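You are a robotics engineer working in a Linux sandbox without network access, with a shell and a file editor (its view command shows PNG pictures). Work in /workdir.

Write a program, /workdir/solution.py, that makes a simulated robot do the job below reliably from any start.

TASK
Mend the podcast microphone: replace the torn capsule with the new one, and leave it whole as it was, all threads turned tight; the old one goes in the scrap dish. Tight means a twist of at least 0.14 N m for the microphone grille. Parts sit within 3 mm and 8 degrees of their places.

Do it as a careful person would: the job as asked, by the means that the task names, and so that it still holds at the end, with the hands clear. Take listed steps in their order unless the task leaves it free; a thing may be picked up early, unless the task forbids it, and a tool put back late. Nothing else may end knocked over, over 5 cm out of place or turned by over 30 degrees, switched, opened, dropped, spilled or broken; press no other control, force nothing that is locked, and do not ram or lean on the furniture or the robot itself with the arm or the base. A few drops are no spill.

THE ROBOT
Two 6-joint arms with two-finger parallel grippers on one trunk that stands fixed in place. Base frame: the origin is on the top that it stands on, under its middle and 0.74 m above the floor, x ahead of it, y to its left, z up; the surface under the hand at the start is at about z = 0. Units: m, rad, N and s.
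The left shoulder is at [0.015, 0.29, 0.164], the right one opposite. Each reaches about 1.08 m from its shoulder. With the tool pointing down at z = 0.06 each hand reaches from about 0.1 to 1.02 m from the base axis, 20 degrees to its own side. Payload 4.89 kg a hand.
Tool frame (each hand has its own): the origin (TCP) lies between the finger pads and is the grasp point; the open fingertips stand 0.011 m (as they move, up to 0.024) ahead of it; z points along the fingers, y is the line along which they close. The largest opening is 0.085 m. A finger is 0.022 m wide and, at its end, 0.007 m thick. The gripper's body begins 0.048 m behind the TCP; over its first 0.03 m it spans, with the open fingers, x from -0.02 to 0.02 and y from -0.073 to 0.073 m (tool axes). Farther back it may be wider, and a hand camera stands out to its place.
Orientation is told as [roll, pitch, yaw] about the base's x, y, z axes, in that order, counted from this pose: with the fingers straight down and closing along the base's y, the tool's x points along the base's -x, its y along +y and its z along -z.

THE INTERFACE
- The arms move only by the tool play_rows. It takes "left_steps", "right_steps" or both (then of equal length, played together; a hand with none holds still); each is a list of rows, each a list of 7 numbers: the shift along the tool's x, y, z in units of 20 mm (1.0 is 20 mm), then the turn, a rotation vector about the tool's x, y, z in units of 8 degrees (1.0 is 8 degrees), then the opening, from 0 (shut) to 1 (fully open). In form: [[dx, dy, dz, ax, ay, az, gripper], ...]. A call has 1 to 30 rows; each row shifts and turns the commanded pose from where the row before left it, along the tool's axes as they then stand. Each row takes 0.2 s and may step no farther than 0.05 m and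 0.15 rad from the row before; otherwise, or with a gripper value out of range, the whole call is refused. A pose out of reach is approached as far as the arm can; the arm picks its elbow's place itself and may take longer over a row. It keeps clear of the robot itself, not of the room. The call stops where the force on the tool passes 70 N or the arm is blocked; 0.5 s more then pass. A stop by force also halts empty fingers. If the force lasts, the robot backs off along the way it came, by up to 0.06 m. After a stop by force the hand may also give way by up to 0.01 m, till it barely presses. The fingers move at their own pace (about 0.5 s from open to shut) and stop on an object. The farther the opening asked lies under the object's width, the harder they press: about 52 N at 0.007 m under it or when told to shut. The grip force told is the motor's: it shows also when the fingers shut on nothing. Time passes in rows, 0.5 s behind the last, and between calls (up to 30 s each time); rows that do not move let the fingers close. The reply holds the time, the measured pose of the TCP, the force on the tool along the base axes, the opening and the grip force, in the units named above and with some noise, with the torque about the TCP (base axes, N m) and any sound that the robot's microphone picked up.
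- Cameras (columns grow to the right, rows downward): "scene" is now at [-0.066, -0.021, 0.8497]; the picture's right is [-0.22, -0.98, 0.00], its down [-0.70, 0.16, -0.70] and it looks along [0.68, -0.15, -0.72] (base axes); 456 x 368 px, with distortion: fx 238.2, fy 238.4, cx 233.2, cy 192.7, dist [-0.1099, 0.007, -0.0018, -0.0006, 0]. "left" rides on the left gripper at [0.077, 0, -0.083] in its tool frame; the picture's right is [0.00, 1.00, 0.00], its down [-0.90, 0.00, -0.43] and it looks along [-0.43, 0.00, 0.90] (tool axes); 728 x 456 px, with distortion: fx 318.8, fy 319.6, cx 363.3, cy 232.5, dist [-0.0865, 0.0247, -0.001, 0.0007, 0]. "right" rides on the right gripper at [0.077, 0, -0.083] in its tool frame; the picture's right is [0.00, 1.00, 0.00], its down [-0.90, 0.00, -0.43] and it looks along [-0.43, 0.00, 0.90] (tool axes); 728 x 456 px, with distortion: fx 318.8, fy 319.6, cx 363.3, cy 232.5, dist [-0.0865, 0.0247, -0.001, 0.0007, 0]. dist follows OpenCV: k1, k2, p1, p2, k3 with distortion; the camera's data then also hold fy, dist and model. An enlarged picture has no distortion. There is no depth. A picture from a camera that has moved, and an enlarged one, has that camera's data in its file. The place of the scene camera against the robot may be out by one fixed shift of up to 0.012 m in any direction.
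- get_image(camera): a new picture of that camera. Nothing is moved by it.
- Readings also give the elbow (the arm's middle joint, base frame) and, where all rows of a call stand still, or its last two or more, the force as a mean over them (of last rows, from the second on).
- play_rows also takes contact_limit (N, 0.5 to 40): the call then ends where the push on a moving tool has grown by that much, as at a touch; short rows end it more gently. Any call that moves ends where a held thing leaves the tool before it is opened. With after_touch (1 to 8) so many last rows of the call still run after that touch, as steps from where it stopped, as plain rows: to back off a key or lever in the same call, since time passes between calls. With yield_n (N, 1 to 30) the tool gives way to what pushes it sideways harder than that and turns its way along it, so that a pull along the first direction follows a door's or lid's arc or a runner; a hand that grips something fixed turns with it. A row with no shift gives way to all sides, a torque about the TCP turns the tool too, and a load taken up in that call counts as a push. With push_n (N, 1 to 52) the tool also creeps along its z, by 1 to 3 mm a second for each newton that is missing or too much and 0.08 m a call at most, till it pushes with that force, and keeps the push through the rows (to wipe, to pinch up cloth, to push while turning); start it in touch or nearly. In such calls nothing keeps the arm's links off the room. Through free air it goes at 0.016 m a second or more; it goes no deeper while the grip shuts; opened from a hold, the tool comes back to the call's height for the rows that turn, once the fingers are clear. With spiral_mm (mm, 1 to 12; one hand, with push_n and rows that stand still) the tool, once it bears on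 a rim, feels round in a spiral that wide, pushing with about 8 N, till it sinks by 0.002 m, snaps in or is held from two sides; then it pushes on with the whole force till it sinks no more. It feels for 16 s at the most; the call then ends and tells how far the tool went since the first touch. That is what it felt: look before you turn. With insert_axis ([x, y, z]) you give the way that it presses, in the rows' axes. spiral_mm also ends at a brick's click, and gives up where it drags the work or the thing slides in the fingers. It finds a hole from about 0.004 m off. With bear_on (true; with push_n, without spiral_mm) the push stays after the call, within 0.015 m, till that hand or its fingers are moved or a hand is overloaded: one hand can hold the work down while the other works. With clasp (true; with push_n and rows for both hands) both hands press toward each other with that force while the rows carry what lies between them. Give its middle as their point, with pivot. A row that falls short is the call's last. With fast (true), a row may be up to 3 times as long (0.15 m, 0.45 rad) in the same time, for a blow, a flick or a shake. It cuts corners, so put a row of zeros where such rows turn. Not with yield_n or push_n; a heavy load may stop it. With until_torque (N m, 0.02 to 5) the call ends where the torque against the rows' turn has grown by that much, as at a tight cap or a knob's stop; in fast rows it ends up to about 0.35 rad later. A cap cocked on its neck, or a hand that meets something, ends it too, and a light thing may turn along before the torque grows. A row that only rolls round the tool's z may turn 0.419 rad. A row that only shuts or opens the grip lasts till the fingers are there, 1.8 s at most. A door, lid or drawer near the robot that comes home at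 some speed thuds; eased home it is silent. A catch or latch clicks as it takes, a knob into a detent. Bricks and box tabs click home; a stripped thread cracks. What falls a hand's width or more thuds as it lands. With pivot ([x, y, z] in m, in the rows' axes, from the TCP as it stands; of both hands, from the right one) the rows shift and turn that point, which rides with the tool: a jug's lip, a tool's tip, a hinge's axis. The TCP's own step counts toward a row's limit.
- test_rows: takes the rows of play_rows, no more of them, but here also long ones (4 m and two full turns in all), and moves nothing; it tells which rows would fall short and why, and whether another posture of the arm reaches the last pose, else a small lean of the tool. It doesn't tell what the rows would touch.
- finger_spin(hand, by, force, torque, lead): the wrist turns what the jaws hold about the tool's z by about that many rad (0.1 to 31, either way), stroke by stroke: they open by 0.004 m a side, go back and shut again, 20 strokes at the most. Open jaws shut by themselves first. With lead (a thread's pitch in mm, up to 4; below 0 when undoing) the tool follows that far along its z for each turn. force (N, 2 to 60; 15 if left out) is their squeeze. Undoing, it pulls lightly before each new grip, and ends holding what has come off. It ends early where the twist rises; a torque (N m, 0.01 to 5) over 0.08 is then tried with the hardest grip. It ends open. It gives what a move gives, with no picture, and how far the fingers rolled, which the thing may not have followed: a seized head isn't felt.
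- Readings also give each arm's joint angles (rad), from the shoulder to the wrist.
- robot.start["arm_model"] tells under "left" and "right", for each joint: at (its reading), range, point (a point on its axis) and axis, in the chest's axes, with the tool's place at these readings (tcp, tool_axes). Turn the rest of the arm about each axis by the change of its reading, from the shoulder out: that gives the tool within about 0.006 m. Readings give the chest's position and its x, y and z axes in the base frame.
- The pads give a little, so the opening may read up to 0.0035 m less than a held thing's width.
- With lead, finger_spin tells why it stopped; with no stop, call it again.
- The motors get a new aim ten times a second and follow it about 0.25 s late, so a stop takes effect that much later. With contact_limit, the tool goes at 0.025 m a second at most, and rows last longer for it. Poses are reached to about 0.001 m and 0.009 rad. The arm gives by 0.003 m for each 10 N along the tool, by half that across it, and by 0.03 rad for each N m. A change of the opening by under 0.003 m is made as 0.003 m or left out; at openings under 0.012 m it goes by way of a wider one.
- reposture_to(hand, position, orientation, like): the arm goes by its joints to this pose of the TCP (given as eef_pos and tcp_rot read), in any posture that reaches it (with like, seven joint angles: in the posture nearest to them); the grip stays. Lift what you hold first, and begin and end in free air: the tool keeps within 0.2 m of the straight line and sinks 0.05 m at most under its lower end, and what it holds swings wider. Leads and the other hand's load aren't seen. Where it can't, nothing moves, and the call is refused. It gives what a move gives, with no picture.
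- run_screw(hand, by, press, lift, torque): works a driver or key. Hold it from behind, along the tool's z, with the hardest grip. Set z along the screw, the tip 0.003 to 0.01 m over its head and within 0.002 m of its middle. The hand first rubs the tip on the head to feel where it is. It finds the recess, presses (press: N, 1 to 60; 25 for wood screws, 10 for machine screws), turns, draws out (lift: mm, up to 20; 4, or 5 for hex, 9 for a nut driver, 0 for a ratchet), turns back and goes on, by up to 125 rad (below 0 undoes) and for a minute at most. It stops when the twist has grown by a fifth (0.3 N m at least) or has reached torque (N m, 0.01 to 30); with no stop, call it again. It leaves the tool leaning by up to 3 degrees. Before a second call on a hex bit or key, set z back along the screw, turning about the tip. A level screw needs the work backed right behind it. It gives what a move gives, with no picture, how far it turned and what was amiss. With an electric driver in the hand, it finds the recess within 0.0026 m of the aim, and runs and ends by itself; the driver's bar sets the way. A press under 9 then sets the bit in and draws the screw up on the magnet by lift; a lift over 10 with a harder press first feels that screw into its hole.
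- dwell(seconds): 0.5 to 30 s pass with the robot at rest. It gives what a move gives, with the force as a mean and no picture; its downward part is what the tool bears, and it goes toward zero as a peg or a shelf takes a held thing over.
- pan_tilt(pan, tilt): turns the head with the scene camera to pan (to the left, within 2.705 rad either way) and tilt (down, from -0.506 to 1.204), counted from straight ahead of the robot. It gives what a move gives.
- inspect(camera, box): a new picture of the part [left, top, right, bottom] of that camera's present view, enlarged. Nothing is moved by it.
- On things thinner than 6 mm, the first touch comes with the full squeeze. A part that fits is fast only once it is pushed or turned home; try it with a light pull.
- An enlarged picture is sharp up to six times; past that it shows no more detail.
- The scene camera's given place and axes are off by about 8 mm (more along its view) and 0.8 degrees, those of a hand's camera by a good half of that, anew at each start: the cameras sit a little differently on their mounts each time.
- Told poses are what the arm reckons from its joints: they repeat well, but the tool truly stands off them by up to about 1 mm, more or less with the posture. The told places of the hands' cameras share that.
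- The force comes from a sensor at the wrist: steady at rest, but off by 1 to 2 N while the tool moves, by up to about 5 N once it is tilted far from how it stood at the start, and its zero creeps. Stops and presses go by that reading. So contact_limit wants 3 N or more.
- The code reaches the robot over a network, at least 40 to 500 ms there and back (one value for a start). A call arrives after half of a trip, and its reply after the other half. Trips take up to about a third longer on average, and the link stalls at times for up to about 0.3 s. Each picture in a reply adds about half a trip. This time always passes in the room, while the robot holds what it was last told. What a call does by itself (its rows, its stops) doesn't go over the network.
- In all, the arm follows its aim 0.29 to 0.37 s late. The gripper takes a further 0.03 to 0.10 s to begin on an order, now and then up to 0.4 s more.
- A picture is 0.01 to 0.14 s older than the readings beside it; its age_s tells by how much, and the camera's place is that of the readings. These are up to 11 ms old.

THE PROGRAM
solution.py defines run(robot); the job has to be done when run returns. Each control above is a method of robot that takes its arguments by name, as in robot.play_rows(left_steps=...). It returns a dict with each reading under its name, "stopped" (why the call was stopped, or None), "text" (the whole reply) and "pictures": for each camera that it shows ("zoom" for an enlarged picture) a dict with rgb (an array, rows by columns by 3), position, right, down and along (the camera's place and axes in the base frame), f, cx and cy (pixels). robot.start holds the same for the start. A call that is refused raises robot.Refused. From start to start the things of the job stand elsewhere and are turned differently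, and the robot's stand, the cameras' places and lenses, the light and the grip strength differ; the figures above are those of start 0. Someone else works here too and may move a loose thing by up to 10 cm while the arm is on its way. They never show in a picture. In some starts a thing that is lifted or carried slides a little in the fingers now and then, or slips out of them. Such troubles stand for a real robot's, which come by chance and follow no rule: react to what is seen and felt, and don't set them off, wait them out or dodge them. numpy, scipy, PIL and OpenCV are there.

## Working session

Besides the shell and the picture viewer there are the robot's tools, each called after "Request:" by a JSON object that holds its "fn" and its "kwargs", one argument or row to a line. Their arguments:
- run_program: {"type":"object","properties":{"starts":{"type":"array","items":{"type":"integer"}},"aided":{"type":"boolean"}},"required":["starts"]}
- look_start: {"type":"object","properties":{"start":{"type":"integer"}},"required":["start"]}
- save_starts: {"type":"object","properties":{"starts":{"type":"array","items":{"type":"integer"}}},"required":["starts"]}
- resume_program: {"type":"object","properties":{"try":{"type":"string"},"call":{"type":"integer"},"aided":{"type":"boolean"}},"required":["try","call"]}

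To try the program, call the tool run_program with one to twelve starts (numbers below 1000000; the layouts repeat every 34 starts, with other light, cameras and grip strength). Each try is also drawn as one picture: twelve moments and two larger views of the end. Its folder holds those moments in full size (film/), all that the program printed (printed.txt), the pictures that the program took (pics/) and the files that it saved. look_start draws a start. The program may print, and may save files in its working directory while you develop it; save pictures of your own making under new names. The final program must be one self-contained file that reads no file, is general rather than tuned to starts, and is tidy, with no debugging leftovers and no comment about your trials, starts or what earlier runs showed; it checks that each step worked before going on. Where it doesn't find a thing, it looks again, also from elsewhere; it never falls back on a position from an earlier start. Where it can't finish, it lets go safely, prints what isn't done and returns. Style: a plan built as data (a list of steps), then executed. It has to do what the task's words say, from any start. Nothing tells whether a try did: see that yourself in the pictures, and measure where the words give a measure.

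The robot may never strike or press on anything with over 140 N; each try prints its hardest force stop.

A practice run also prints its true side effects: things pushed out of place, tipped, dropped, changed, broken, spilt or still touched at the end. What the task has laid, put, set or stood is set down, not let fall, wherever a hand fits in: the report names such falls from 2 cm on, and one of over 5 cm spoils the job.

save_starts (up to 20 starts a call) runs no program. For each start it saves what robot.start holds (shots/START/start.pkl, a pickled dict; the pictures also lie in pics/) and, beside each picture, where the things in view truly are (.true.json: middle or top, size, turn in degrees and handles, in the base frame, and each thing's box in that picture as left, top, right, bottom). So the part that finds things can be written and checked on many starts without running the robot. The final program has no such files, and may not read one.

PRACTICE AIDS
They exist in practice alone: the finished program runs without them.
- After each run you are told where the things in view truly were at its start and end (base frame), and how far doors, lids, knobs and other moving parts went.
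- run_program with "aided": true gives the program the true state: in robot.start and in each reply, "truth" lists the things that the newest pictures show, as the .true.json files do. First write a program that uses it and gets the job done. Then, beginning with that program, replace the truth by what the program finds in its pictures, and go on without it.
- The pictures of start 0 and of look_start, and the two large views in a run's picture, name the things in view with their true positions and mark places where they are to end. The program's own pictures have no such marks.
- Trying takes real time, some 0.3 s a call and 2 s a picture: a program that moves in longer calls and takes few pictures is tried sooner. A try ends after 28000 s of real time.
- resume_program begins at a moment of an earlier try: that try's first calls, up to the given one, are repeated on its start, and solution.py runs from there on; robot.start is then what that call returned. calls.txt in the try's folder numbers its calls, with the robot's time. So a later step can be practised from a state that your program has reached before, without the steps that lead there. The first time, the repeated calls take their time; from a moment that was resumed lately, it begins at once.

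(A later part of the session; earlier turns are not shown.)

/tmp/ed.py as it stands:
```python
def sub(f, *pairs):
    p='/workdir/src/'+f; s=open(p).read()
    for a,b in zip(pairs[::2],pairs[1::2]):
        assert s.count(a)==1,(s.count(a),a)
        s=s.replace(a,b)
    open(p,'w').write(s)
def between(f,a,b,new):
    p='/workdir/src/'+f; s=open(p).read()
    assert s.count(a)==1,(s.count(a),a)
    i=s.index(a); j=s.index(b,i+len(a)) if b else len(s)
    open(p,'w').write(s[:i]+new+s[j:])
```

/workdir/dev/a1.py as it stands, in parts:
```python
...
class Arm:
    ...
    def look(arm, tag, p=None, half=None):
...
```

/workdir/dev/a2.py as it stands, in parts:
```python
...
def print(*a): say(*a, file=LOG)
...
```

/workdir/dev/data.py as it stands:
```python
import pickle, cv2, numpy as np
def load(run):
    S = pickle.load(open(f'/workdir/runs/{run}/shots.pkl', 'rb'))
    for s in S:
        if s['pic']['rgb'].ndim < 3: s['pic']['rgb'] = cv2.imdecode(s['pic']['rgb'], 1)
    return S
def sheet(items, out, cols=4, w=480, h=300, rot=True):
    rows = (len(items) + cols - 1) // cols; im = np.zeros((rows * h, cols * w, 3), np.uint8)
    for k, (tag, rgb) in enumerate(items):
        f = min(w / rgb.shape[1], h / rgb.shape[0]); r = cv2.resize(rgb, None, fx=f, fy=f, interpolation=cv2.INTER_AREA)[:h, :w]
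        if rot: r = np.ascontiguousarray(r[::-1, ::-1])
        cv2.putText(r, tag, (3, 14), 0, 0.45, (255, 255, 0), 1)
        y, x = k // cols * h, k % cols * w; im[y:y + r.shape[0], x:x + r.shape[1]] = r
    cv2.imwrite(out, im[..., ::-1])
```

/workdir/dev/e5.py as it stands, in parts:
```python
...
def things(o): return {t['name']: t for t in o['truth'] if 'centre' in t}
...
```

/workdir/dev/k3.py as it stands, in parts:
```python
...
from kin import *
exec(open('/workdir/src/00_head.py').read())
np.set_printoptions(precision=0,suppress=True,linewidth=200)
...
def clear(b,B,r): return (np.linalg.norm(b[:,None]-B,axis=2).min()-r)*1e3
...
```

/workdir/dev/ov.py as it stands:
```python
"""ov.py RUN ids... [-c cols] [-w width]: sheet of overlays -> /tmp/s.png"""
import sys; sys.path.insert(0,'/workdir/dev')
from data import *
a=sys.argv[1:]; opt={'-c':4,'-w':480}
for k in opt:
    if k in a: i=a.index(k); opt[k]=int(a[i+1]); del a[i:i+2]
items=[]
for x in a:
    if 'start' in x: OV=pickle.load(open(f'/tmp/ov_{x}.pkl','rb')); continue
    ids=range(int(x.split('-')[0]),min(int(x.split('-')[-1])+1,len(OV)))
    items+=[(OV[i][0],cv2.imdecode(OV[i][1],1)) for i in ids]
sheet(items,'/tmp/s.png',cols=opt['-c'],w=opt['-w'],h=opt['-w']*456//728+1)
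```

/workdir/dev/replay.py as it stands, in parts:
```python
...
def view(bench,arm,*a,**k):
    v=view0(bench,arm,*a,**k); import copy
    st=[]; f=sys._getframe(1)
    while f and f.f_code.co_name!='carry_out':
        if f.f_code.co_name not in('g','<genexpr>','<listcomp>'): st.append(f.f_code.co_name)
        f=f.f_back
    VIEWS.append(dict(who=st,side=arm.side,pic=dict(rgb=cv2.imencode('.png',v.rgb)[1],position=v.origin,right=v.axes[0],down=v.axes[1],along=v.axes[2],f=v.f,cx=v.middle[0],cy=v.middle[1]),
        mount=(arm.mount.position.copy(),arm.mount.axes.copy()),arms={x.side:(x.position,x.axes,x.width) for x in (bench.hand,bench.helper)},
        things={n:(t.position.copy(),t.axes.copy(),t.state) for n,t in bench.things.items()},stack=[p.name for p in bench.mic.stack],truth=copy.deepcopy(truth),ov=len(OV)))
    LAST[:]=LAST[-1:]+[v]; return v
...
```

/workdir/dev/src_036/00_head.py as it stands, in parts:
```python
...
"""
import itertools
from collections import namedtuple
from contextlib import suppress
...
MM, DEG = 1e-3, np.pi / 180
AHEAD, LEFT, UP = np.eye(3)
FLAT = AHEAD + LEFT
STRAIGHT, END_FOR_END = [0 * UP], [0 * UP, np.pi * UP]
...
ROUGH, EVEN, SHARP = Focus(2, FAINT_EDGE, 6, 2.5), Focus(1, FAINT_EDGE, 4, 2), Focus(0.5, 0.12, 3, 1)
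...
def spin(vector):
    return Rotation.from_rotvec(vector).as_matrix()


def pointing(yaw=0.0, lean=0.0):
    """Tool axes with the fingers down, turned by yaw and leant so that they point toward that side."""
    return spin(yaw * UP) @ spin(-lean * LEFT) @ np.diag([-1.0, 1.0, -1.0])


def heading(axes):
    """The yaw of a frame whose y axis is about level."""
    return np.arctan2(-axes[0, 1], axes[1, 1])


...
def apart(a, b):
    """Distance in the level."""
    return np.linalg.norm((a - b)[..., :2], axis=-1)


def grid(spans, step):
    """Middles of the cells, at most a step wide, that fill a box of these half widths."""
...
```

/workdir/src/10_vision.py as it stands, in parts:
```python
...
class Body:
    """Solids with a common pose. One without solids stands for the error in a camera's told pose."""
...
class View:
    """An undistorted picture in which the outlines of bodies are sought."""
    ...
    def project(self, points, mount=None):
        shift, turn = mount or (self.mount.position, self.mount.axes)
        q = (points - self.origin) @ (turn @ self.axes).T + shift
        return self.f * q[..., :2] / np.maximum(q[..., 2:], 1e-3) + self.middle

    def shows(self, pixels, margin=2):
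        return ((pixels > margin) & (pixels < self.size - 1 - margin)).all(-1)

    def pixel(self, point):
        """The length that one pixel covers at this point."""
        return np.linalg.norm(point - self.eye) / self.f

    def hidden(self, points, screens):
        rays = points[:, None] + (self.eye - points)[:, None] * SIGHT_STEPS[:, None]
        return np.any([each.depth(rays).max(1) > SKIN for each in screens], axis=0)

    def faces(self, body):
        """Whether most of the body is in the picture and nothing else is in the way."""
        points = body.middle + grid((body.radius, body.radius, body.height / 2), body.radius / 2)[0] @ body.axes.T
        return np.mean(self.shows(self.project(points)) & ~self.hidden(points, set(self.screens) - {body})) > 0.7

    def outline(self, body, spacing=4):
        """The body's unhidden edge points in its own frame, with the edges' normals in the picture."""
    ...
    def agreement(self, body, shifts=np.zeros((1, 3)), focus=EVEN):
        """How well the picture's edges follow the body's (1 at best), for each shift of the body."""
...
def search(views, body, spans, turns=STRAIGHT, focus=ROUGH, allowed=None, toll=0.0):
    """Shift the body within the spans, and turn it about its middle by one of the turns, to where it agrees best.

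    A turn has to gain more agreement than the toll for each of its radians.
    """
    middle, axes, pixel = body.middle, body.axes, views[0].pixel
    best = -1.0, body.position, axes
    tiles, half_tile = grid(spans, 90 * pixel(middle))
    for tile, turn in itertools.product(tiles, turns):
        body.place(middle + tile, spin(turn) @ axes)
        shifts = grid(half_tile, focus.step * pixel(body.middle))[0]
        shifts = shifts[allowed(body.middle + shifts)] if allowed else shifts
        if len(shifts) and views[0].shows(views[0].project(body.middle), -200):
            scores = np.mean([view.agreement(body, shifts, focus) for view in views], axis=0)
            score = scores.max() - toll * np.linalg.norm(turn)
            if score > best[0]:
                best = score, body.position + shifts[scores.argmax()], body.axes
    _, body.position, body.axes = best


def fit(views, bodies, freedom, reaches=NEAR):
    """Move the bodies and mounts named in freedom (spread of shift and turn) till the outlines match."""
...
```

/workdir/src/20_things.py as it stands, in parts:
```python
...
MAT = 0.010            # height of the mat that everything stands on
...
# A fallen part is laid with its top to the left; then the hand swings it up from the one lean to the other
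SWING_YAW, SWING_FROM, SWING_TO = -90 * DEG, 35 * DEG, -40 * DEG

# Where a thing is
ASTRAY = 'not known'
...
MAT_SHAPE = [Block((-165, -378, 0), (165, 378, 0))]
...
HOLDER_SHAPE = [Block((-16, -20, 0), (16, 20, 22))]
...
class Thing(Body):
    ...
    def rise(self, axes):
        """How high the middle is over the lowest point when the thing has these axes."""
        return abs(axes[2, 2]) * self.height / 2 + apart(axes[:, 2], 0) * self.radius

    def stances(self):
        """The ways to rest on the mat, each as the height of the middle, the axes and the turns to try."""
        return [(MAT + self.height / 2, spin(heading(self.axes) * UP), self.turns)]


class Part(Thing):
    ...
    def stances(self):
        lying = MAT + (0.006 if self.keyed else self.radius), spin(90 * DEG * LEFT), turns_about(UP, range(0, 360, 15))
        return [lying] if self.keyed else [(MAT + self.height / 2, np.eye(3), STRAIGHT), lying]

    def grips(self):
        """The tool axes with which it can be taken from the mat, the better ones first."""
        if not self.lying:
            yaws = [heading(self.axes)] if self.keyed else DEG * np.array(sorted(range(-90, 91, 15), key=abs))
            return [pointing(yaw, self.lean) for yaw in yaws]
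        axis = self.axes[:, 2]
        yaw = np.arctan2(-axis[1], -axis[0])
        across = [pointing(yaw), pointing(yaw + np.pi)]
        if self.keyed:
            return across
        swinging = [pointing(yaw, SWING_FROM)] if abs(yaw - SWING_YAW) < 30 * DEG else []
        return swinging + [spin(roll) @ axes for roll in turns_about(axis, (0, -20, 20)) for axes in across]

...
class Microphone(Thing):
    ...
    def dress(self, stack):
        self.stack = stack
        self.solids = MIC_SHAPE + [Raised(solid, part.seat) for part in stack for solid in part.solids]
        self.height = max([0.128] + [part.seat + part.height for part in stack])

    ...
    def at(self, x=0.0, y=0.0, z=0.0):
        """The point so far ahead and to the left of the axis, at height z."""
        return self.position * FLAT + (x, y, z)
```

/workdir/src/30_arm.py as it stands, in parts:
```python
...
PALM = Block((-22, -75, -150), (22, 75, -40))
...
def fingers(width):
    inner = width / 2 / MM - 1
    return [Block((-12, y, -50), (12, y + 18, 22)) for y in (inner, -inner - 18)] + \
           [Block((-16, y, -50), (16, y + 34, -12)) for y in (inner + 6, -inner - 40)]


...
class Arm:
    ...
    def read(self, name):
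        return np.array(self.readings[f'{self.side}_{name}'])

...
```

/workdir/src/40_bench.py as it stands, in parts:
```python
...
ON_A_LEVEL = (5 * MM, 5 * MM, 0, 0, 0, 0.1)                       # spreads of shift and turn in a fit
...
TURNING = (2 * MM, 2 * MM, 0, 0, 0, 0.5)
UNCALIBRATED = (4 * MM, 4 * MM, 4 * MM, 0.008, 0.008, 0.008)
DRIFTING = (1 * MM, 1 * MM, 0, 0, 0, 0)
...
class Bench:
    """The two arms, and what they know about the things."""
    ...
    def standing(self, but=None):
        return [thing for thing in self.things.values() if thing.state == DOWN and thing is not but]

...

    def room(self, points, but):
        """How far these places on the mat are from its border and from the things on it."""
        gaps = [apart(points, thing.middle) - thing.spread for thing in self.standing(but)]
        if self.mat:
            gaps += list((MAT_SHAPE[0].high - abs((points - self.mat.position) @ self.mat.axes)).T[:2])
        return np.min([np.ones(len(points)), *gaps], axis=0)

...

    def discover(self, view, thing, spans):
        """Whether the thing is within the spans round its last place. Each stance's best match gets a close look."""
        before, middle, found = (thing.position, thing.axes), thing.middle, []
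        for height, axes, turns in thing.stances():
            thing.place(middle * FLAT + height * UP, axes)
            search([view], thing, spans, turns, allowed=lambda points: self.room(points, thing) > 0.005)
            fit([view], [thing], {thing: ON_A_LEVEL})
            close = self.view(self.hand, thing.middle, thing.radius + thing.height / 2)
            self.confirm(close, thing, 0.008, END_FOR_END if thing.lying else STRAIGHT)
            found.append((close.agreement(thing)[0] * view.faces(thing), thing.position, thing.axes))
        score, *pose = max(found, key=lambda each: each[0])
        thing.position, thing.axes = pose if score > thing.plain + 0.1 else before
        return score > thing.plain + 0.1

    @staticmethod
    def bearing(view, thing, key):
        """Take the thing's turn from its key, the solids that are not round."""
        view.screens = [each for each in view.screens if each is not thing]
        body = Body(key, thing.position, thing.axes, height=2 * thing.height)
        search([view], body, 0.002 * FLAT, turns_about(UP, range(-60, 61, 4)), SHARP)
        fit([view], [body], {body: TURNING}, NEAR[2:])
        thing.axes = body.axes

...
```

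```bash
cd /workdir; awk '/KNOCKED grille/{f=1} f' /tmp/log_043_start121.txt | cut -c1-200 | sed -n 49,130p | grep -v "  \. #.* n[23] .*g 0\.[0-3]  $"
```

```text
   . #360 t554.8 r n1 [0.5028, -0.0651, 0.0455] [-0.009, -0.002, -0.698] F [0.2, -1.18, 0.81] Tz -0.02 w 0.0464 g 21.4  
   . #361 t556.0 r n2 [0.5027, -0.0653, 0.066] [-0.009, 0.0, -0.698] F [0.5, -1.7, -1.0] Tz -0.04 w 0.0464 g 21.8  
== park grille t556.0
   . #362 t558.1 r n7 [0.5029, -0.0645, 0.2528] [-0.002, -0.004, -0.698] F [-0.1, -1.8, 0.2] Tz -0.04 w 0.0416 g 0.1 thud row 7 (right hand): the held thing left the tool; the commanded 
   . #363 t559.1 r n1 [0.503, -0.0644, 0.253] [-0.002, -0.004, -0.698] F [-0.05, -1.52, -0.1] Tz -0.04 w 0.0416 g 0.1  
   . #364 t560.1 r n1 [0.503, -0.0644, 0.253] [-0.002, -0.004, -0.698] F [-0.03, -1.52, -0.11] Tz -0.04 w 0.0416 g 0.1  
!! Setback in the step "get": the grille has left the fingers.
   . #365 t561.1 r n1 [0.503, -0.0644, 0.253] [-0.002, -0.004, -0.698] F [-0.06, -1.55, -0.12] Tz -0.04 w 0.0416 g 0.0  
   . #366 t562.1 r n1 [0.503, -0.0644, 0.253] [-0.002, -0.004, -0.698] F [-0.05, -1.53, -0.11] Tz -0.04 w 0.0416 g 0.2  
   . #367 t563.1 r n1 [0.503, -0.0644, 0.253] [-0.002, -0.004, -0.698] F [-0.04, -1.52, -0.18] Tz -0.04 w 0.0376 g 0.0  
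   . #368 t564.1 r n1 [0.503, -0.0644, 0.253] [-0.002, -0.004, -0.698] F [-0.07, -1.47, -0.16] Tz -0.05 w 0.0376 g 0.0  
   . #369 t565.0 r n1 [0.5029, -0.0644, 0.2529] [-0.002, -0.004, -0.698] F [-0.11, -1.5, -0.14] Tz -0.04 w 0.0376 g 0.0  
   . #370 t566.2 r n1 [0.5029, -0.0644, 0.2529] [-0.002, -0.004, -0.698] F [-0.05, -1.52, -0.12] Tz -0.04 w 0.0516 g 0.0  
   . #371 t567.2 r n1 [0.5031, -0.0645, 0.2602] [-0.002, -0.004, -0.698] F [0.2, -0.7, -0.4] Tz -0.03 w 0.0516 g 0.1  
== seek grille t567.2
== pick_up grille t567.2
   . #372 t569.2 r n6 [0.503, -0.0655, 0.2281] [-0.003, 0.0, 0.003] F [-0.1, -1.0, 0.4] Tz -0.02 w 0.0616 g 0.0  
  > confirm ov[120] grille ag [0.06] err [-121.2   38.7    0.0] yaw -37.5/-201 tilt 90.0/90
  > discover ov[121] grille ag [0.47] err [-18.1   0.5   9.0] yaw -0.0/-201 tilt 0.0/90
  > confirm ov[122] grille ag [0.33] err [-13.6   3.6   9.0] yaw 0.0/-201 tilt 0.0/90
  > discover ov[123] grille ag [0.25] err [-77.0  -2.9   0.0] yaw -105.4/-201 tilt 90.0/90
  > confirm ov[124] grille ag [0.22] err [-75.2  -4.7   0.0] yaw -105.5/-201 tilt 90.0/90
  > confirm ov[125] foam ag [0.84] err [ 1.4 -1.6 -0.0] yaw 60.1/60 tilt 0.0/0
  > confirm ov[126] microphone ag [0.86] err [ 1.4 -0.3  0.0] yaw 3.1/1 tilt 0.0/0
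  > confirm ov[127] dish ag [0.72] err [ 3.5  1.4 -0.0] yaw 2.0/0 tilt 0.0/0
   . #376 t575.1 r n6 [0.503, -0.0655, 0.2281] [-0.003, -0.002, -0.694] F [0.6, -1.1, 0.9] Tz -0.03 w 0.0616 g 0.2  
   . #377 t577.1 r n6 [0.5032, -0.0652, 0.1063] [-0.003, -0.002, -0.693] F [0.8, -1.6, 0.6] Tz -0.02 w 0.0616 g 0.0  
  > confirm ov[128] grille ag [0.08] err [-122.4   42.6    0.0] yaw -40.4/-201 tilt 90.0/90
!! Setback in the step "get": the grille is not where it was.
   . #380 t579.8 r n1 [0.5033, -0.0663, 0.1065] [0.003, 0.003, -0.702] F [0.24, -1.24, 0.23] Tz -0.03 w 0.0756 g 0.1  
   . #381 t582.2 r n8 [0.5026, -0.0666, 0.2597] [0.003, 0.003, -0.702] F [0.4, -1.4, -0.7] Tz -0.05 w 0.0756 g 0.1  
== seek grille t582.2
   . #383 t585.5 r n6 [0.513, -0.0175, 0.3401] [0.002, -0.003, -0.004] F [0.1, -2.1, 0.3] Tz -0.03 w 0.0756 g 0.0  
  > discover ov[129] grille ag [0.66] err [34.5 90.3  9.0] yaw -0.0/-201 tilt 0.0/90
  > confirm ov[130] grille ag [0.52] err [34.3 90.0  9.0] yaw -0.0/-201 tilt 0.0/90
  > discover ov[131] grille ag [0.3] err [41.7 80.8  0.0] yaw 44.6/-201 tilt 90.0/90
  > confirm ov[132] grille ag [0.28] err [42.9 81.0  0.0] yaw 44.0/-201 tilt 90.0/90
   . #388 t594.7 r n5 [0.5134, -0.1362, 0.3399] [0.002, -0.003, -0.005] F [0.1, -0.5, 0.1] Tz -0.04 w 0.0756 g 0.0  
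  > discover ov[133] grille ag [0.59] err [ 27.7 143.5   9.0] yaw -0.0/-201 tilt 0.0/90
  > confirm ov[134] grille ag [0.85] err [ 29.0 144.9   9.0] yaw -0.0/-201 tilt 0.0/90
  > discover ov[135] grille ag [0.31] err [ 27.5 140.6   0.0] yaw -151.8/-201 tilt 90.0/90
  > confirm ov[136] grille ag [0.34] err [ 33.6 148.1   0.0] yaw -150.7/-201 tilt 90.0/90
   . #393 t604.6 r n9 [0.5126, 0.1042, 0.3398] [0.001, 0.005, 0.005] F [0.6, -1.7, -0.3] Tz -0.04 w 0.0756 g 0.1  
  > discover ov[137] grille ag [0.23] err [28.0 41.1  9.0] yaw 0.0/-201 tilt 0.0/90
  > confirm ov[138] grille ag [0.56] err [33.4 34.4  9.0] yaw -0.0/-201 tilt 0.0/90
  > discover ov[139] grille ag [0.27] err [39.0 32.6  0.0] yaw 135.8/-201 tilt 90.0/90
  > confirm ov[140] grille ag [0.65] err [37.8 31.2  0.0] yaw -44.9/-201 tilt 90.0/90
   . #398 t613.8 r n6 [0.5733, -0.017, 0.34] [0.002, 0.0, -0.002] F [-0.3, -0.8, 0.0] Tz -0.02 w 0.0756 g 0.0  
  > discover ov[141] grille ag [0.41] err [ 4.0 -1.4  9.0] yaw 0.0/-201 tilt 0.0/90
  > confirm ov[142] grille ag [0.42] err [7.3 0.5 9.0] yaw 0.0/-201 tilt 0.0/90
  > discover ov[143] grille ag [0.21] err [-237.1  -26.3    0.0] yaw 150.2/-201 tilt 90.0/90
  > confirm ov[144] grille ag [0.17] err [-244.7  -30.0    0.0] yaw 148.1/-201 tilt 90.0/90
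!! Setback in the step "get": the grille is not to be seen.
   . #403 t622.1 r n1 [0.5735, -0.0162, 0.3401] [0.002, 0.0, -0.002] F [-0.35, -0.96, 0.24] Tz -0.03 w 0.0852 g 0.1  
   . #404 t623.1 r n1 [0.5735, -0.0162, 0.3401] [0.002, 0.0, -0.002] F [-0.35, -0.95, 0.21] Tz -0.03 w 0.0852 g 0.0  
== seek grille t623.1
  > discover ov[145] grille ag [0.66] err [34.4 90.2  9.0] yaw -0.0/-201 tilt 0.0/90
  > confirm ov[146] grille ag [0.5] err [34.4 89.7  9.0] yaw 0.0/-201 tilt 0.0/90
  > discover ov[147] grille ag [0.27] err [45.7 79.3  0.0] yaw 44.4/-201 tilt 90.0/90
  > confirm ov[148] grille ag [0.27] err [42.9 80.3  0.0] yaw 44.3/-201 tilt 90.0/90
   . #409 t632.2 r n5 [0.514, -0.1365, 0.3397] [-0.002, 0.0, -0.002] F [-0.5, -0.7, 0.2] Tz -0.03 w 0.0852 g 0.0  
  > discover ov[149] grille ag [0.61] err [ 28.2 143.1   9.0] yaw -0.0/-201 tilt 0.0/90
  > confirm ov[150] grille ag [0.85] err [ 29.5 144.3   9.0] yaw -0.0/-201 tilt 0.0/90
  > discover ov[151] grille ag [0.32] err [ 27.6 140.3   0.0] yaw -151.5/-201 tilt 90.0/90
  > confirm ov[152] grille ag [0.26] err [ 33.2 147.7   0.0] yaw -150.3/-201 tilt 90.0/90
   . #414 t641.8 r n9 [0.512, 0.1035, 0.3406] [-0.002, 0.0, -0.002] F [-0.5, -1.8, 0.4] Tz -0.03 w 0.0852 g 0.0  
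  > discover ov[153] grille ag [0.26] err [28.1 40.6  9.0] yaw -0.0/-201 tilt 0.0/90
  > confirm ov[154] grille ag [0.32] err [35.1 35.9  9.0] yaw 0.0/-201 tilt 0.0/90
  > discover ov[155] grille ag [0.27] err [39.1 32.5  0.0] yaw 135.6/-201 tilt 90.0/90
  > confirm ov[156] grille ag [0.51] err [38.7 31.7  0.0] yaw -47.0/-201 tilt 90.0/90
   . #419 t651.0 r n6 [0.5742, -0.0157, 0.3398] [-0.002, 0.0, 0.007] F [0.4, -0.9, 0.0] Tz -0.03 w 0.0852 g 0.0  
  > discover ov[157] grille ag [0.46] err [6.6 1.3 9.0] yaw -0.0/-201 tilt 0.0/90
```

```bash
cd /workdir; (OMP_NUM_THREADS=1 timeout 570 python3 dev/replay.py 043_start104 &  OMP_NUM_THREADS=1 timeout 570 python3 dev/replay.py 043_start133; wait); python3 dev/ov.py 043_start121 121 129 133 137 141 142 -c 2 -w 640; grep -n "force on the tool pass\|70 N\|too large\|stopped" /tmp/log_043_start121.txt | head; awk '{ if ($0 ~ /F \[/) { print } }' /tmp/log_043_start121.txt | grep -v "changed by\|left the tool" | grep "row " | cut -c1-220 | head
```

```text
829:   . #689 t1080.8 r n4 [0.443, -0.204, 0.0892] [-0.005, 0.007, 0.002] F [-0.7, -1.7, -0.5] Tz -0.01 w 0.0 g 0.1  row 4 (right hand): the force on the tool passed its limit at 70
   . #689 t1080.8 r n4 [0.443, -0.204, 0.0892] [-0.005, 0.007, 0.002] F [-0.7, -1.7, -0.5] Tz -0.01 w 0.0 g 0.1  row 4 (right hand): the force on the tool passed its limit at 70
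```

View /tmp/s.png

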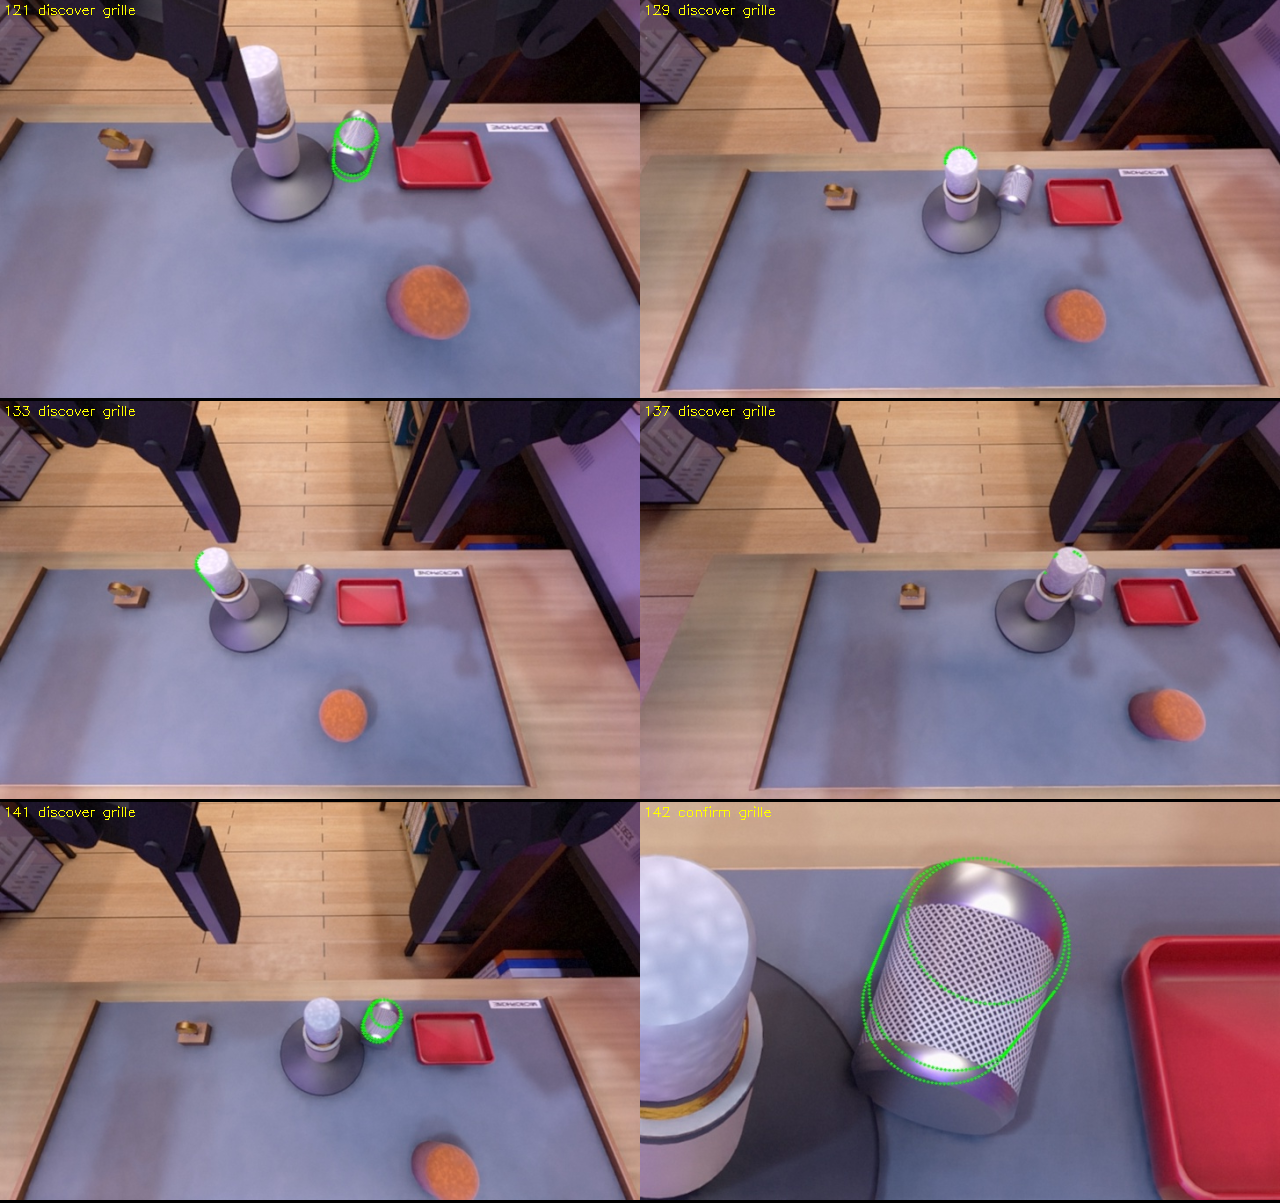

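```bash
cd /workdir; tac /tmp/log_043_start104.txt | awk '{print} /KNOCKED grille/{exit}' | tac | grep -v "^   \." | cut -c1-130 | head -24;  tac /tmp/log_043_start133.txt | awk '{print} /KNOCKED foam/{exit}' | tac | grep -v "^   \." | cut -c1-130 | head -20
```

```text
!! KNOCKED grille ([-95.0, -6.0, 30.0], 78)
== pick_up grille t583.1
  > confirm ov[128] grille ag [0.23] err [-36.7   2.7   3.0] yaw 90.5/3 tilt 0.0/78
  > discover ov[129] grille ag [0.36] err [ -2.4 -54.0   3.0] yaw -0.0/3 tilt 0.0/78
  > confirm ov[130] grille ag [0.21] err [ -2.8 -47.4   3.0] yaw -0.0/3 tilt 0.0/78
  > discover ov[131] grille ag [0.6] err [-3.4  0.5 -6.0] yaw -0.8/3 tilt 90.0/78
  > confirm ov[132] grille ag [0.5] err [-3.1  0.8 -6.0] yaw 0.2/3 tilt 90.0/78
  > confirm ov[133] foam ag [0.82] err [ 0.3  0.0 -0.0] yaw -0.0/0 tilt 0.0/0
  > confirm ov[134] microphone ag [0.72] err [-0.1 -0.6  0.0] yaw -0.6/0 tilt 0.0/0
  > confirm ov[135] grille ag [0.13] err [-52.5  11.4   3.0] yaw 90.5/3 tilt 0.0/78
!! Setback in the step "get": the grille is not where it was.
== seek grille t596.4
== pick_up grille t596.4
  > confirm ov[136] grille ag [0.01] err [-37.2 144.8   3.0] yaw 90.5/3 tilt 0.0/78
  > discover ov[137] grille ag [0.2] err [-115.9  184.5    3.0] yaw -0.0/3 tilt 0.0/78
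  > confirm ov[138] grille ag [0.13] err [-116.4  179.6    3.0] yaw 0.0/3 tilt 0.0/78
  > discover ov[139] grille ag [0.23] err [-120.0   85.0   -6.0] yaw 0.6/3 tilt 90.0/78
  > confirm ov[140] grille ag [0.17] err [-119.9   79.3   -6.0] yaw 0.9/3 tilt 90.0/78
  > confirm ov[141] foam ag [0.84] err [-0.2 -0.4 -0.0] yaw -0.0/0 tilt 0.0/0
  > confirm ov[142] dish ag [0.77] err [-2.4  1.4 -0.0] yaw 0.1/0 tilt 0.0/0
  > confirm ov[143] grille ag [0.05] err [-52.2 157.2   3.0] yaw 90.5/3 tilt 0.0/78
!! Setback in the step "get": the grille is not where it was.
== seek grille t611.7
  > discover ov[144] grille ag [0.62] err [165.7   6.8   3.0] yaw -0.0/3 tilt 0.0/78
!! KNOCKED foam ([-241.0, 8.0, 34.0], 35)
== pick_up foam t752.6
  > confirm ov[173] grille ag [0.69] err [-1.4 -0.5 -0.0] yaw 89.9/-146 tilt 0.0/0
  > confirm ov[174] foam ag [-0.01] err [ 39.0 -31.1  -2.0] yaw 0.0/-15 tilt 0.0/35
  > discover ov[175] foam ag [0.31] err [  32.1 -110.6   -2.0] yaw 0.0/-15 tilt 0.0/35
  > confirm ov[176] foam ag [0.21] err [  34.1 -110.0   -2.0] yaw 0.0/-15 tilt 0.0/35
  > discover ov[177] foam ag [0.42] err [34.6 62.7 -4.0] yaw -0.3/-15 tilt 90.0/35
  > confirm ov[178] foam ag [0.31] err [34.9 61.0 -4.0] yaw -1.1/-15 tilt 90.0/35
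  > confirm ov[179] microphone ag [0.84] err [0.9 1.1 0.0] yaw -0.7/1 tilt 0.0/0
  > confirm ov[180] foam ag [0.1] err [61.4 -8.1 -2.0] yaw 0.0/-15 tilt 0.0/35
!! Setback in the step "get": the foam is not where it was.
== seek foam t766.5
  > discover ov[181] foam ag [0.5] err [10.8 -1.8 -2.0] yaw 0.0/-15 tilt 0.0/35
  > confirm ov[182] foam ag [0.57] err [ 8.9 -3.0 -2.0] yaw 0.0/-15 tilt 0.0/35
  > discover ov[183] foam ag [0.57] err [ 9.6 -8.6 -4.0] yaw 16.0/-15 tilt 90.0/35
  > confirm ov[184] foam ag [0.57] err [ 9.4 -7.0 -4.0] yaw 15.6/-15 tilt 90.0/35
  > discover ov[185] foam ag [0.59] err [ 12.4 -13.2  -2.0] yaw 0.0/-15 tilt 0.0/35
  > confirm ov[186] foam ag [0.65] err [ 13.3 -11.5  -2.0] yaw 0.0/-15 tilt 0.0/35
  > discover ov[187] foam ag [0.56] err [ 10.1 -11.2  -4.0] yaw -30.9/-15 tilt 90.0/35
  > confirm ov[188] foam ag [0.55] err [ 1.7 -3.0 -4.0] yaw -32.3/-15 tilt 90.0/35
```

```bash
cd /workdir; cat > dev/drops.py <<'E'
import pickle,glob,numpy as np,sys
N=0
for f in sorted(glob.glob(f'/workdir/runs/{sys.argv[1]}_start*/rec.pkl')):
    try: start,calls=pickle.load(open(f,'rb'))
    except Exception as e: continue
    rows=[(i,k,r) for i,(nm,k,r) in enumerate(calls,1) if nm=='play_rows' and isinstance(r,dict) and 'truth' in r]
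    if not rows: continue
    N+=1; last=-9
    for j in range(1,len(rows)-3):
        (i0,k0,r0),(i,k,r)=rows[j-1:j+1]
        if 'right_steps' not in k or r0['right_gripper_force']<0.4 or r['right_gripper_force']>0.4 or j<last+4: continue
        if k['right_steps'][-1][6]*0.085>r0['right_gripper_width']+0.002: continue
        T0={t['name']:t for t in r0['truth'] if 'centre' in t}
        held=[n for n,t in T0.items() if np.linalg.norm(np.array(t['centre'])-r0['right_eef_pos'])<0.04 and 'podcast' not in n and 'dish' not in n]
        for n in held:
            t=m=None
            for x in rows[j+1:j+14]:
                T={t['name']:t for t in x[2]['truth'] if 'centre' in t}; m=T.get('podcast microphone',m)
                if n in T and x[2]['time']>r['time']+3: t=T[n]; break
            if t and m and np.linalg.norm(np.array(t['centre'])-x[2]['right_eef_pos'])>0.04 and t['centre'][2]<T0[n]['centre'][2]+0.2:
                last=j; M=np.array(m['centre'])*[1,1,0]
                print(f.split('/')[3],i,n,'from',((T0[n]['centre']-M)*1e3).round(),'hand',((r['right_eef_pos']-M)*1e3).round(),'to',((t['centre']-M)*1e3).round(),t['tilt'])
            elif not t: print(f.split('/')[3],i,n,'lost from view'); last=j
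print(N)
E
timeout 570 python3 dev/drops.py '0*'
```

```text
025_start12 90 microphone grille from [  0.   0. 162.] hand [ -0.  -1. 243.] to [  0.   0. 156.] 0
025_start12 439 foam windscreen from [  5.   0. 199.] hand [  1.  -0. 249.] to [  1.  -1. 164.] 0
025_start26 247 microphone grille from [-146.   -8.   63.] hand [-144.   -9.  202.] to [-144.   -6.   43.] 0
025_start30 51 foam windscreen from [  1.  -1. 218.] hand [-145. -105.  246.] to [-281.   36.   30.] 90
028_start30 99 microphone grille from [  0.  -1. 160.] hand [ -0.  -1. 228.] to [  0.   0. 156.] 0
028_start37 107 microphone grille from [  1.   0. 234.] hand [  0.   0. 262.] to [  0.   0. 156.] 0
028_start42 248 microphone grille from [-146.   -6.   63.] hand [-145.   -6.  186.] to [-148.   -7.   43.] 0
030_start54 58 foam windscreen from [-146. -107.   72.] hand [-145. -106.   55.] to [-145. -107.   42.] 0
043_start110 56 foam windscreen from [-146. -105.   72.] hand [-145. -104.   51.] to [-145. -105.   42.] 0
043_start121 362 microphone grille from [-98. -41.  54.] hand [-89. -48. 253.] to [ 37. -89.  34.] 90
043_start58 408 microphone grille from [-142.  135.   63.] hand [-141.  135.  207.] to [-142.  142.   43.] 0
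65
```

```bash
cd /workdir; rm -rf dev/src_043; cp -r src dev/src_043; python3 - <<'E'
exec(open('dev/ed.py').read())
sub('00_head.py',"import itertools\n","import copy\nimport itertools\n")
between('10_vision.py',"""    for tile, turn in itertools.product(tiles, turns):""","    _, body.position, body.axes = best",
"""    for centre in middle + tiles:
        shifts = grid(half_tile, focus.step * pixel(centre))[0]
        shifts = shifts[allowed(centre + shifts)] if allowed else shifts
        for turn in turns if len(shifts) and views[0].shows(views[0].project(centre), -200) else []:
            body.place(centre, spin(turn) @ axes)
            scores = np.mean([view.agreement(body, shifts, focus) for view in views], axis=0)
            score = scores.max() - toll * np.linalg.norm(turn)
            if score > best[0]:
                best = score, body.position + shifts[scores.argmax()], body.axes
""")
sub('10_vision.py',
"""    def hidden(self, points, screens):""","""    def bare(self):
        \"\"\"The same picture, with nothing known to be in the way.\"\"\"
        view = copy.copy(self)
        view.screens = []
        return view

    def hidden(self, points, screens):""")
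sub('20_things.py',
"""SWING_YAW, SWING_FROM, SWING_TO = -90 * DEG, 35 * DEG, -40 * DEG
""","""SWING_YAW, SWING_FROM, SWING_TO = -90 * DEG, 35 * DEG, -40 * DEG
SWING_HUB, SWING_REACH = np.array([0.015, -0.49, 0]), 0.765      # a circle outside which that would stretch the arm
""",
"""        swinging = [pointing(yaw, SWING_FROM)] if abs(yaw - SWING_YAW) < 30 * DEG else []
        return swinging + [""","""        ready = abs(yaw - SWING_YAW) < 30 * DEG and apart(self.middle, SWING_HUB) < SWING_REACH
        return [pointing(yaw, SWING_FROM)] * bool(ready) + [""")
between('40_bench.py',"    def room(self, points, but):","    # ways",
'''    def room(self, points, but, verge=0.0):
        """How far these places are from the things on the mat and from its border, with a verge round it."""
        gaps = [apart(points, thing.middle) - thing.spread for thing in self.standing(but)]
        if self.mat:
            gaps += list((MAT_SHAPE[0].high + verge - abs((points - self.mat.position) @ self.mat.axes)).T[:2])
        return np.min([np.ones(len(points)), *gaps], axis=0)

    def free_spot(self, part, bay):
        spots = self.mic.position + grid((0.25, 0.25, 0), 0.01)[0]
        spots = spots[apart(spots, SWING_HUB) < SWING_REACH - 0.01]
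        cramped = np.maximum(part.radius + 0.045 - self.room(spots, part), 0)
        return spots[np.argmin(apart(spots, self.mic.at(-0.14, bay)) + 10 * cramped)]

''')
between('40_bench.py',"    def discover(self, view, thing, spans):","    @staticmethod",
'''    def discover(self, view, thing, spans, verge=0.0):
        """Whether the thing is within the spans round its last place. Each stance's best match gets a close look."""
        before, middle, found = (thing.position, thing.axes), thing.middle, []
        freedoms = [(ON_A_LEVEL, 0.0)] + [(PROPPED, 0.1)] * isinstance(thing, Part)

        def allowed(points):
            return (self.room(points, thing, verge) > -0.03) & ~view.hidden(points, set(view.screens) - {thing})

        for height, axes, turns in thing.stances():
            thing.place(middle * FLAT + height * UP, axes)
            search([view.bare()], thing, spans, turns, allowed=allowed)
            fit([view], [thing], {thing: ON_A_LEVEL})
            place, axes = thing.middle, thing.axes
            close = self.view(self.hand, place, thing.radius + thing.height / 2)
            for turn, (freedom, toll) in itertools.product(END_FOR_END if thing.lying else STRAIGHT, freedoms):
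                thing.place(place, spin(turn) @ axes)
                search([close], thing, 0.008 * FLAT)
                fit([close], [thing], {thing: freedom})
                likely = view.faces(thing) and abs(thing.middle[2] - thing.rise(thing.axes) - MAT) < 0.016
                found.append((likely * close.agreement(thing)[0] - toll, thing.position, thing.axes))
        score, *pose = max(found, key=lambda each: each[0])
        thing.position, thing.axes = pose if score > thing.plain + 0.1 else before
        return score > thing.plain + 0.1

''')
E
cat > dev/disc.py <<'E'
"""disc.py RUN ov-id name: discover() on a recorded wide view; close views come from the record where one fits"""
import pickle,sys,glob,cv2,numpy as np,time
exec(''.join(open(f).read() for f in sorted(glob.glob('/workdir/src/*.py'))))
np.set_printoptions(precision=1,suppress=True,floatmode='fixed',linewidth=200)
NAME={'torn capsule':'torn capsule','new capsule':'new capsule','pop screen':'inner pop screen','grille':'microphone grille','foam':'foam windscreen','microphone':'podcast microphone','dish':'scrap dish'}
def load(run): return pickle.load(open(f'/tmp/views_{run}.pkl','rb')), pickle.load(open(f'/workdir/runs/{run}/rec.pkl','rb'))[0]
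def trial(V,start,v,name,verge=0.0,spans=(0.3,0.45,0),verbose=False):
    class R: pass
    R.start=start; b=Bench(R)
    for n,(p,a,s) in v['things'].items(): t=b.things[n]; t.position,t.axes,t.state=p,a,s
    b.mic.dress([b.things[n] for n in v['stack']]); b.holder.solids=HOLDER_SHAPE
    b.mat=Body(MAT_SHAPE,b.mic.position+[-0.07,0,0])
    m=Body(); m.position,m.axes=v['mount']
    def mk(w):
        solid=[t for t in b.things.values() if t.state!=ASTRAY and t is not b.dish and t not in b.mic.stack]
        return View({**w['pic'],'rgb':cv2.imdecode(w['pic']['rgb'],1)},m,[Body([PALM,*fingers(x[2])],x[0],x[1]) for x in w['arms'].values()]+solid)
    wide=mk(v); same=[w for w in V if w['side']=='right' and np.linalg.norm(w['pic']['position']-v['pic']['position'])<0.002 and np.linalg.norm(w['arms']['right'][1]-v['arms']['right'][1])<0.02 and w['pic']['f']>1.2*v['pic']['f'] and abs(w['ov']-v['ov'])<8]
    used=[]
    def view(arm,point,radius):
        for w in same:
            c=mk(w)
            if np.linalg.norm(c.project(point)-c.size/2)*c.pixel(point)<0.025: used.append('z'); return c
        used.append('w'); return wide
    b.view=view; t=b.things[name]; t0=time.time()
    import builtins; mx=builtins.max; F=[]
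    def spy(*a,**k):
        if 'key' in k and isinstance(a[0],list) and isinstance(a[0][0],tuple): F[:]=a[0]
        return mx(*a,**k)
    globals()['max']=spy; ok=b.discover(wide,t,spans,verge); del globals()['max']
    T=v['truth'].get(NAME[name]); 
    return f"ov{v['ov']} {name} {ok} {''.join(used)} {[round(float(f[0]),2) for f in F]} "+(f"err {(t.middle-T['centre'])*1e3} tilt {t.tilt/DEG:.0f}/{T['tilt']} yaw {heading(t.axes)/DEG:.0f}/{T['yaw']-90:.0f}" if ok and T else '')+f' {time.time()-t0:.0f}s'
if __name__=='__main__':
    V,start=load(sys.argv[1]); name=sys.argv[2]
    for i in sys.argv[4:]:
        print(trial(V,start,next(v for v in V if v['ov']==int(i) and 'discover' not in v['who'][:1]),name,float(sys.argv[3])))
E
sed -i 's/^UNCALIBRATED = /PROPPED = (5 * MM, 5 * MM, 5 * MM, 0.2, 0.2, 0.2)\nUNCALIBRATED = /' src/40_bench.py
python3 dev/disc.py 043_start121 grille 0 129 133 137 141; python3 dev/disc.py 043_start104 grille 0 128 144;  python3 dev/disc.py 043_start133 foam 0.05 181 185
```

```text
ov129 grille False ww [0.37, 0.28, 0.0, -0.1, 0.0, -0.1]  7s
ov133 grille False ww [0.5, 0.42, 0.0, -0.1, 0.0, -0.1]  8s
ov137 grille False ww [0.33, 0.2, 0.0, -0.1, 0.0, -0.1]  7s
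ov141 grille False ww [0.5, 0.39, 0.43, 0.33, 0.31, 0.21]  8s
ov128 grille False wz [0.2, -0.1, 0.5, 0.42, 0.49, 0.41]  12s
ov144 grille False ww [0.4, 0.22, 0.0, -0.1, 0.0, -0.1]  7s
ov181 foam False ww [0.0, -0.1, 0.0, -0.1, 0.0, -0.1]  8s
ov185 foam False ww [0.0, -0.1, 0.0, -0.1, 0.0, -0.1]  7s
```

```bash
cd /workdir; cat > dev/disc2.py <<'E'
import sys; src=open('/workdir/dev/disc.py').read().split("if __name__")[0]; exec(src)
ims=[]; fit0=fit
def fit(views,bodies,fr,*a):
    b=bodies[0]; v=views[0]; r=v.bare().agreement(b,focus=ROUGH)[0]; fit0(views,bodies,fr,*a)
    im=(255*(v.rgb/255.)**0.7).astype(np.uint8); l,n=v.bare().outline(b,3)
    for x,y in v.project(l@b.axes.T+b.position): cv2.circle(im,(int(x),int(y)),1,(0,255,0),-1)
    cv2.putText(im,f'{r:.2f} {v.agreement(b)[0]:.2f} t{b.tilt/DEG:.0f} z{b.middle[2]*1e3:.0f}',(5,25),0,0.8,(255,255,0),2); ims.append(cv2.resize(im,(728,456)))
out=[]
for spec in sys.argv[1:]:
    run,name,i,verge,pick=spec.split(':'); V,start=load(run); ims.clear()
    print(trial(V,start,next(v for v in V if v['ov']==int(i) and 'discover' not in v['who'][:1]),name,float(verge)))
    out+=[ims[int(k)] for k in pick]
out+=[out[0]*0]*(len(out)%2)
cv2.imwrite('/tmp/s.png',np.vstack([np.hstack(out[i:i+2]) for i in range(0,len(out),2)])[...,::-1])
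E
python3 dev/disc2.py 043_start121:grille:129:0:3 043_start121:grille:141:0:3 043_start104:grille:128:0:57 043_start133:foam:181:0.05:03
```

```text
ov129 grille False ww [0.37, 0.28, 0.0, -0.1, 0.0, -0.1]  8s
ov141 grille False ww [0.5, 0.39, 0.43, 0.33, 0.31, 0.21]  8s
ov128 grille False wz [0.2, -0.1, 0.5, 0.42, 0.49, 0.41]  13s
ov181 foam False ww [0.0, -0.1, 0.0, -0.1, 0.0, -0.1]  8s
```

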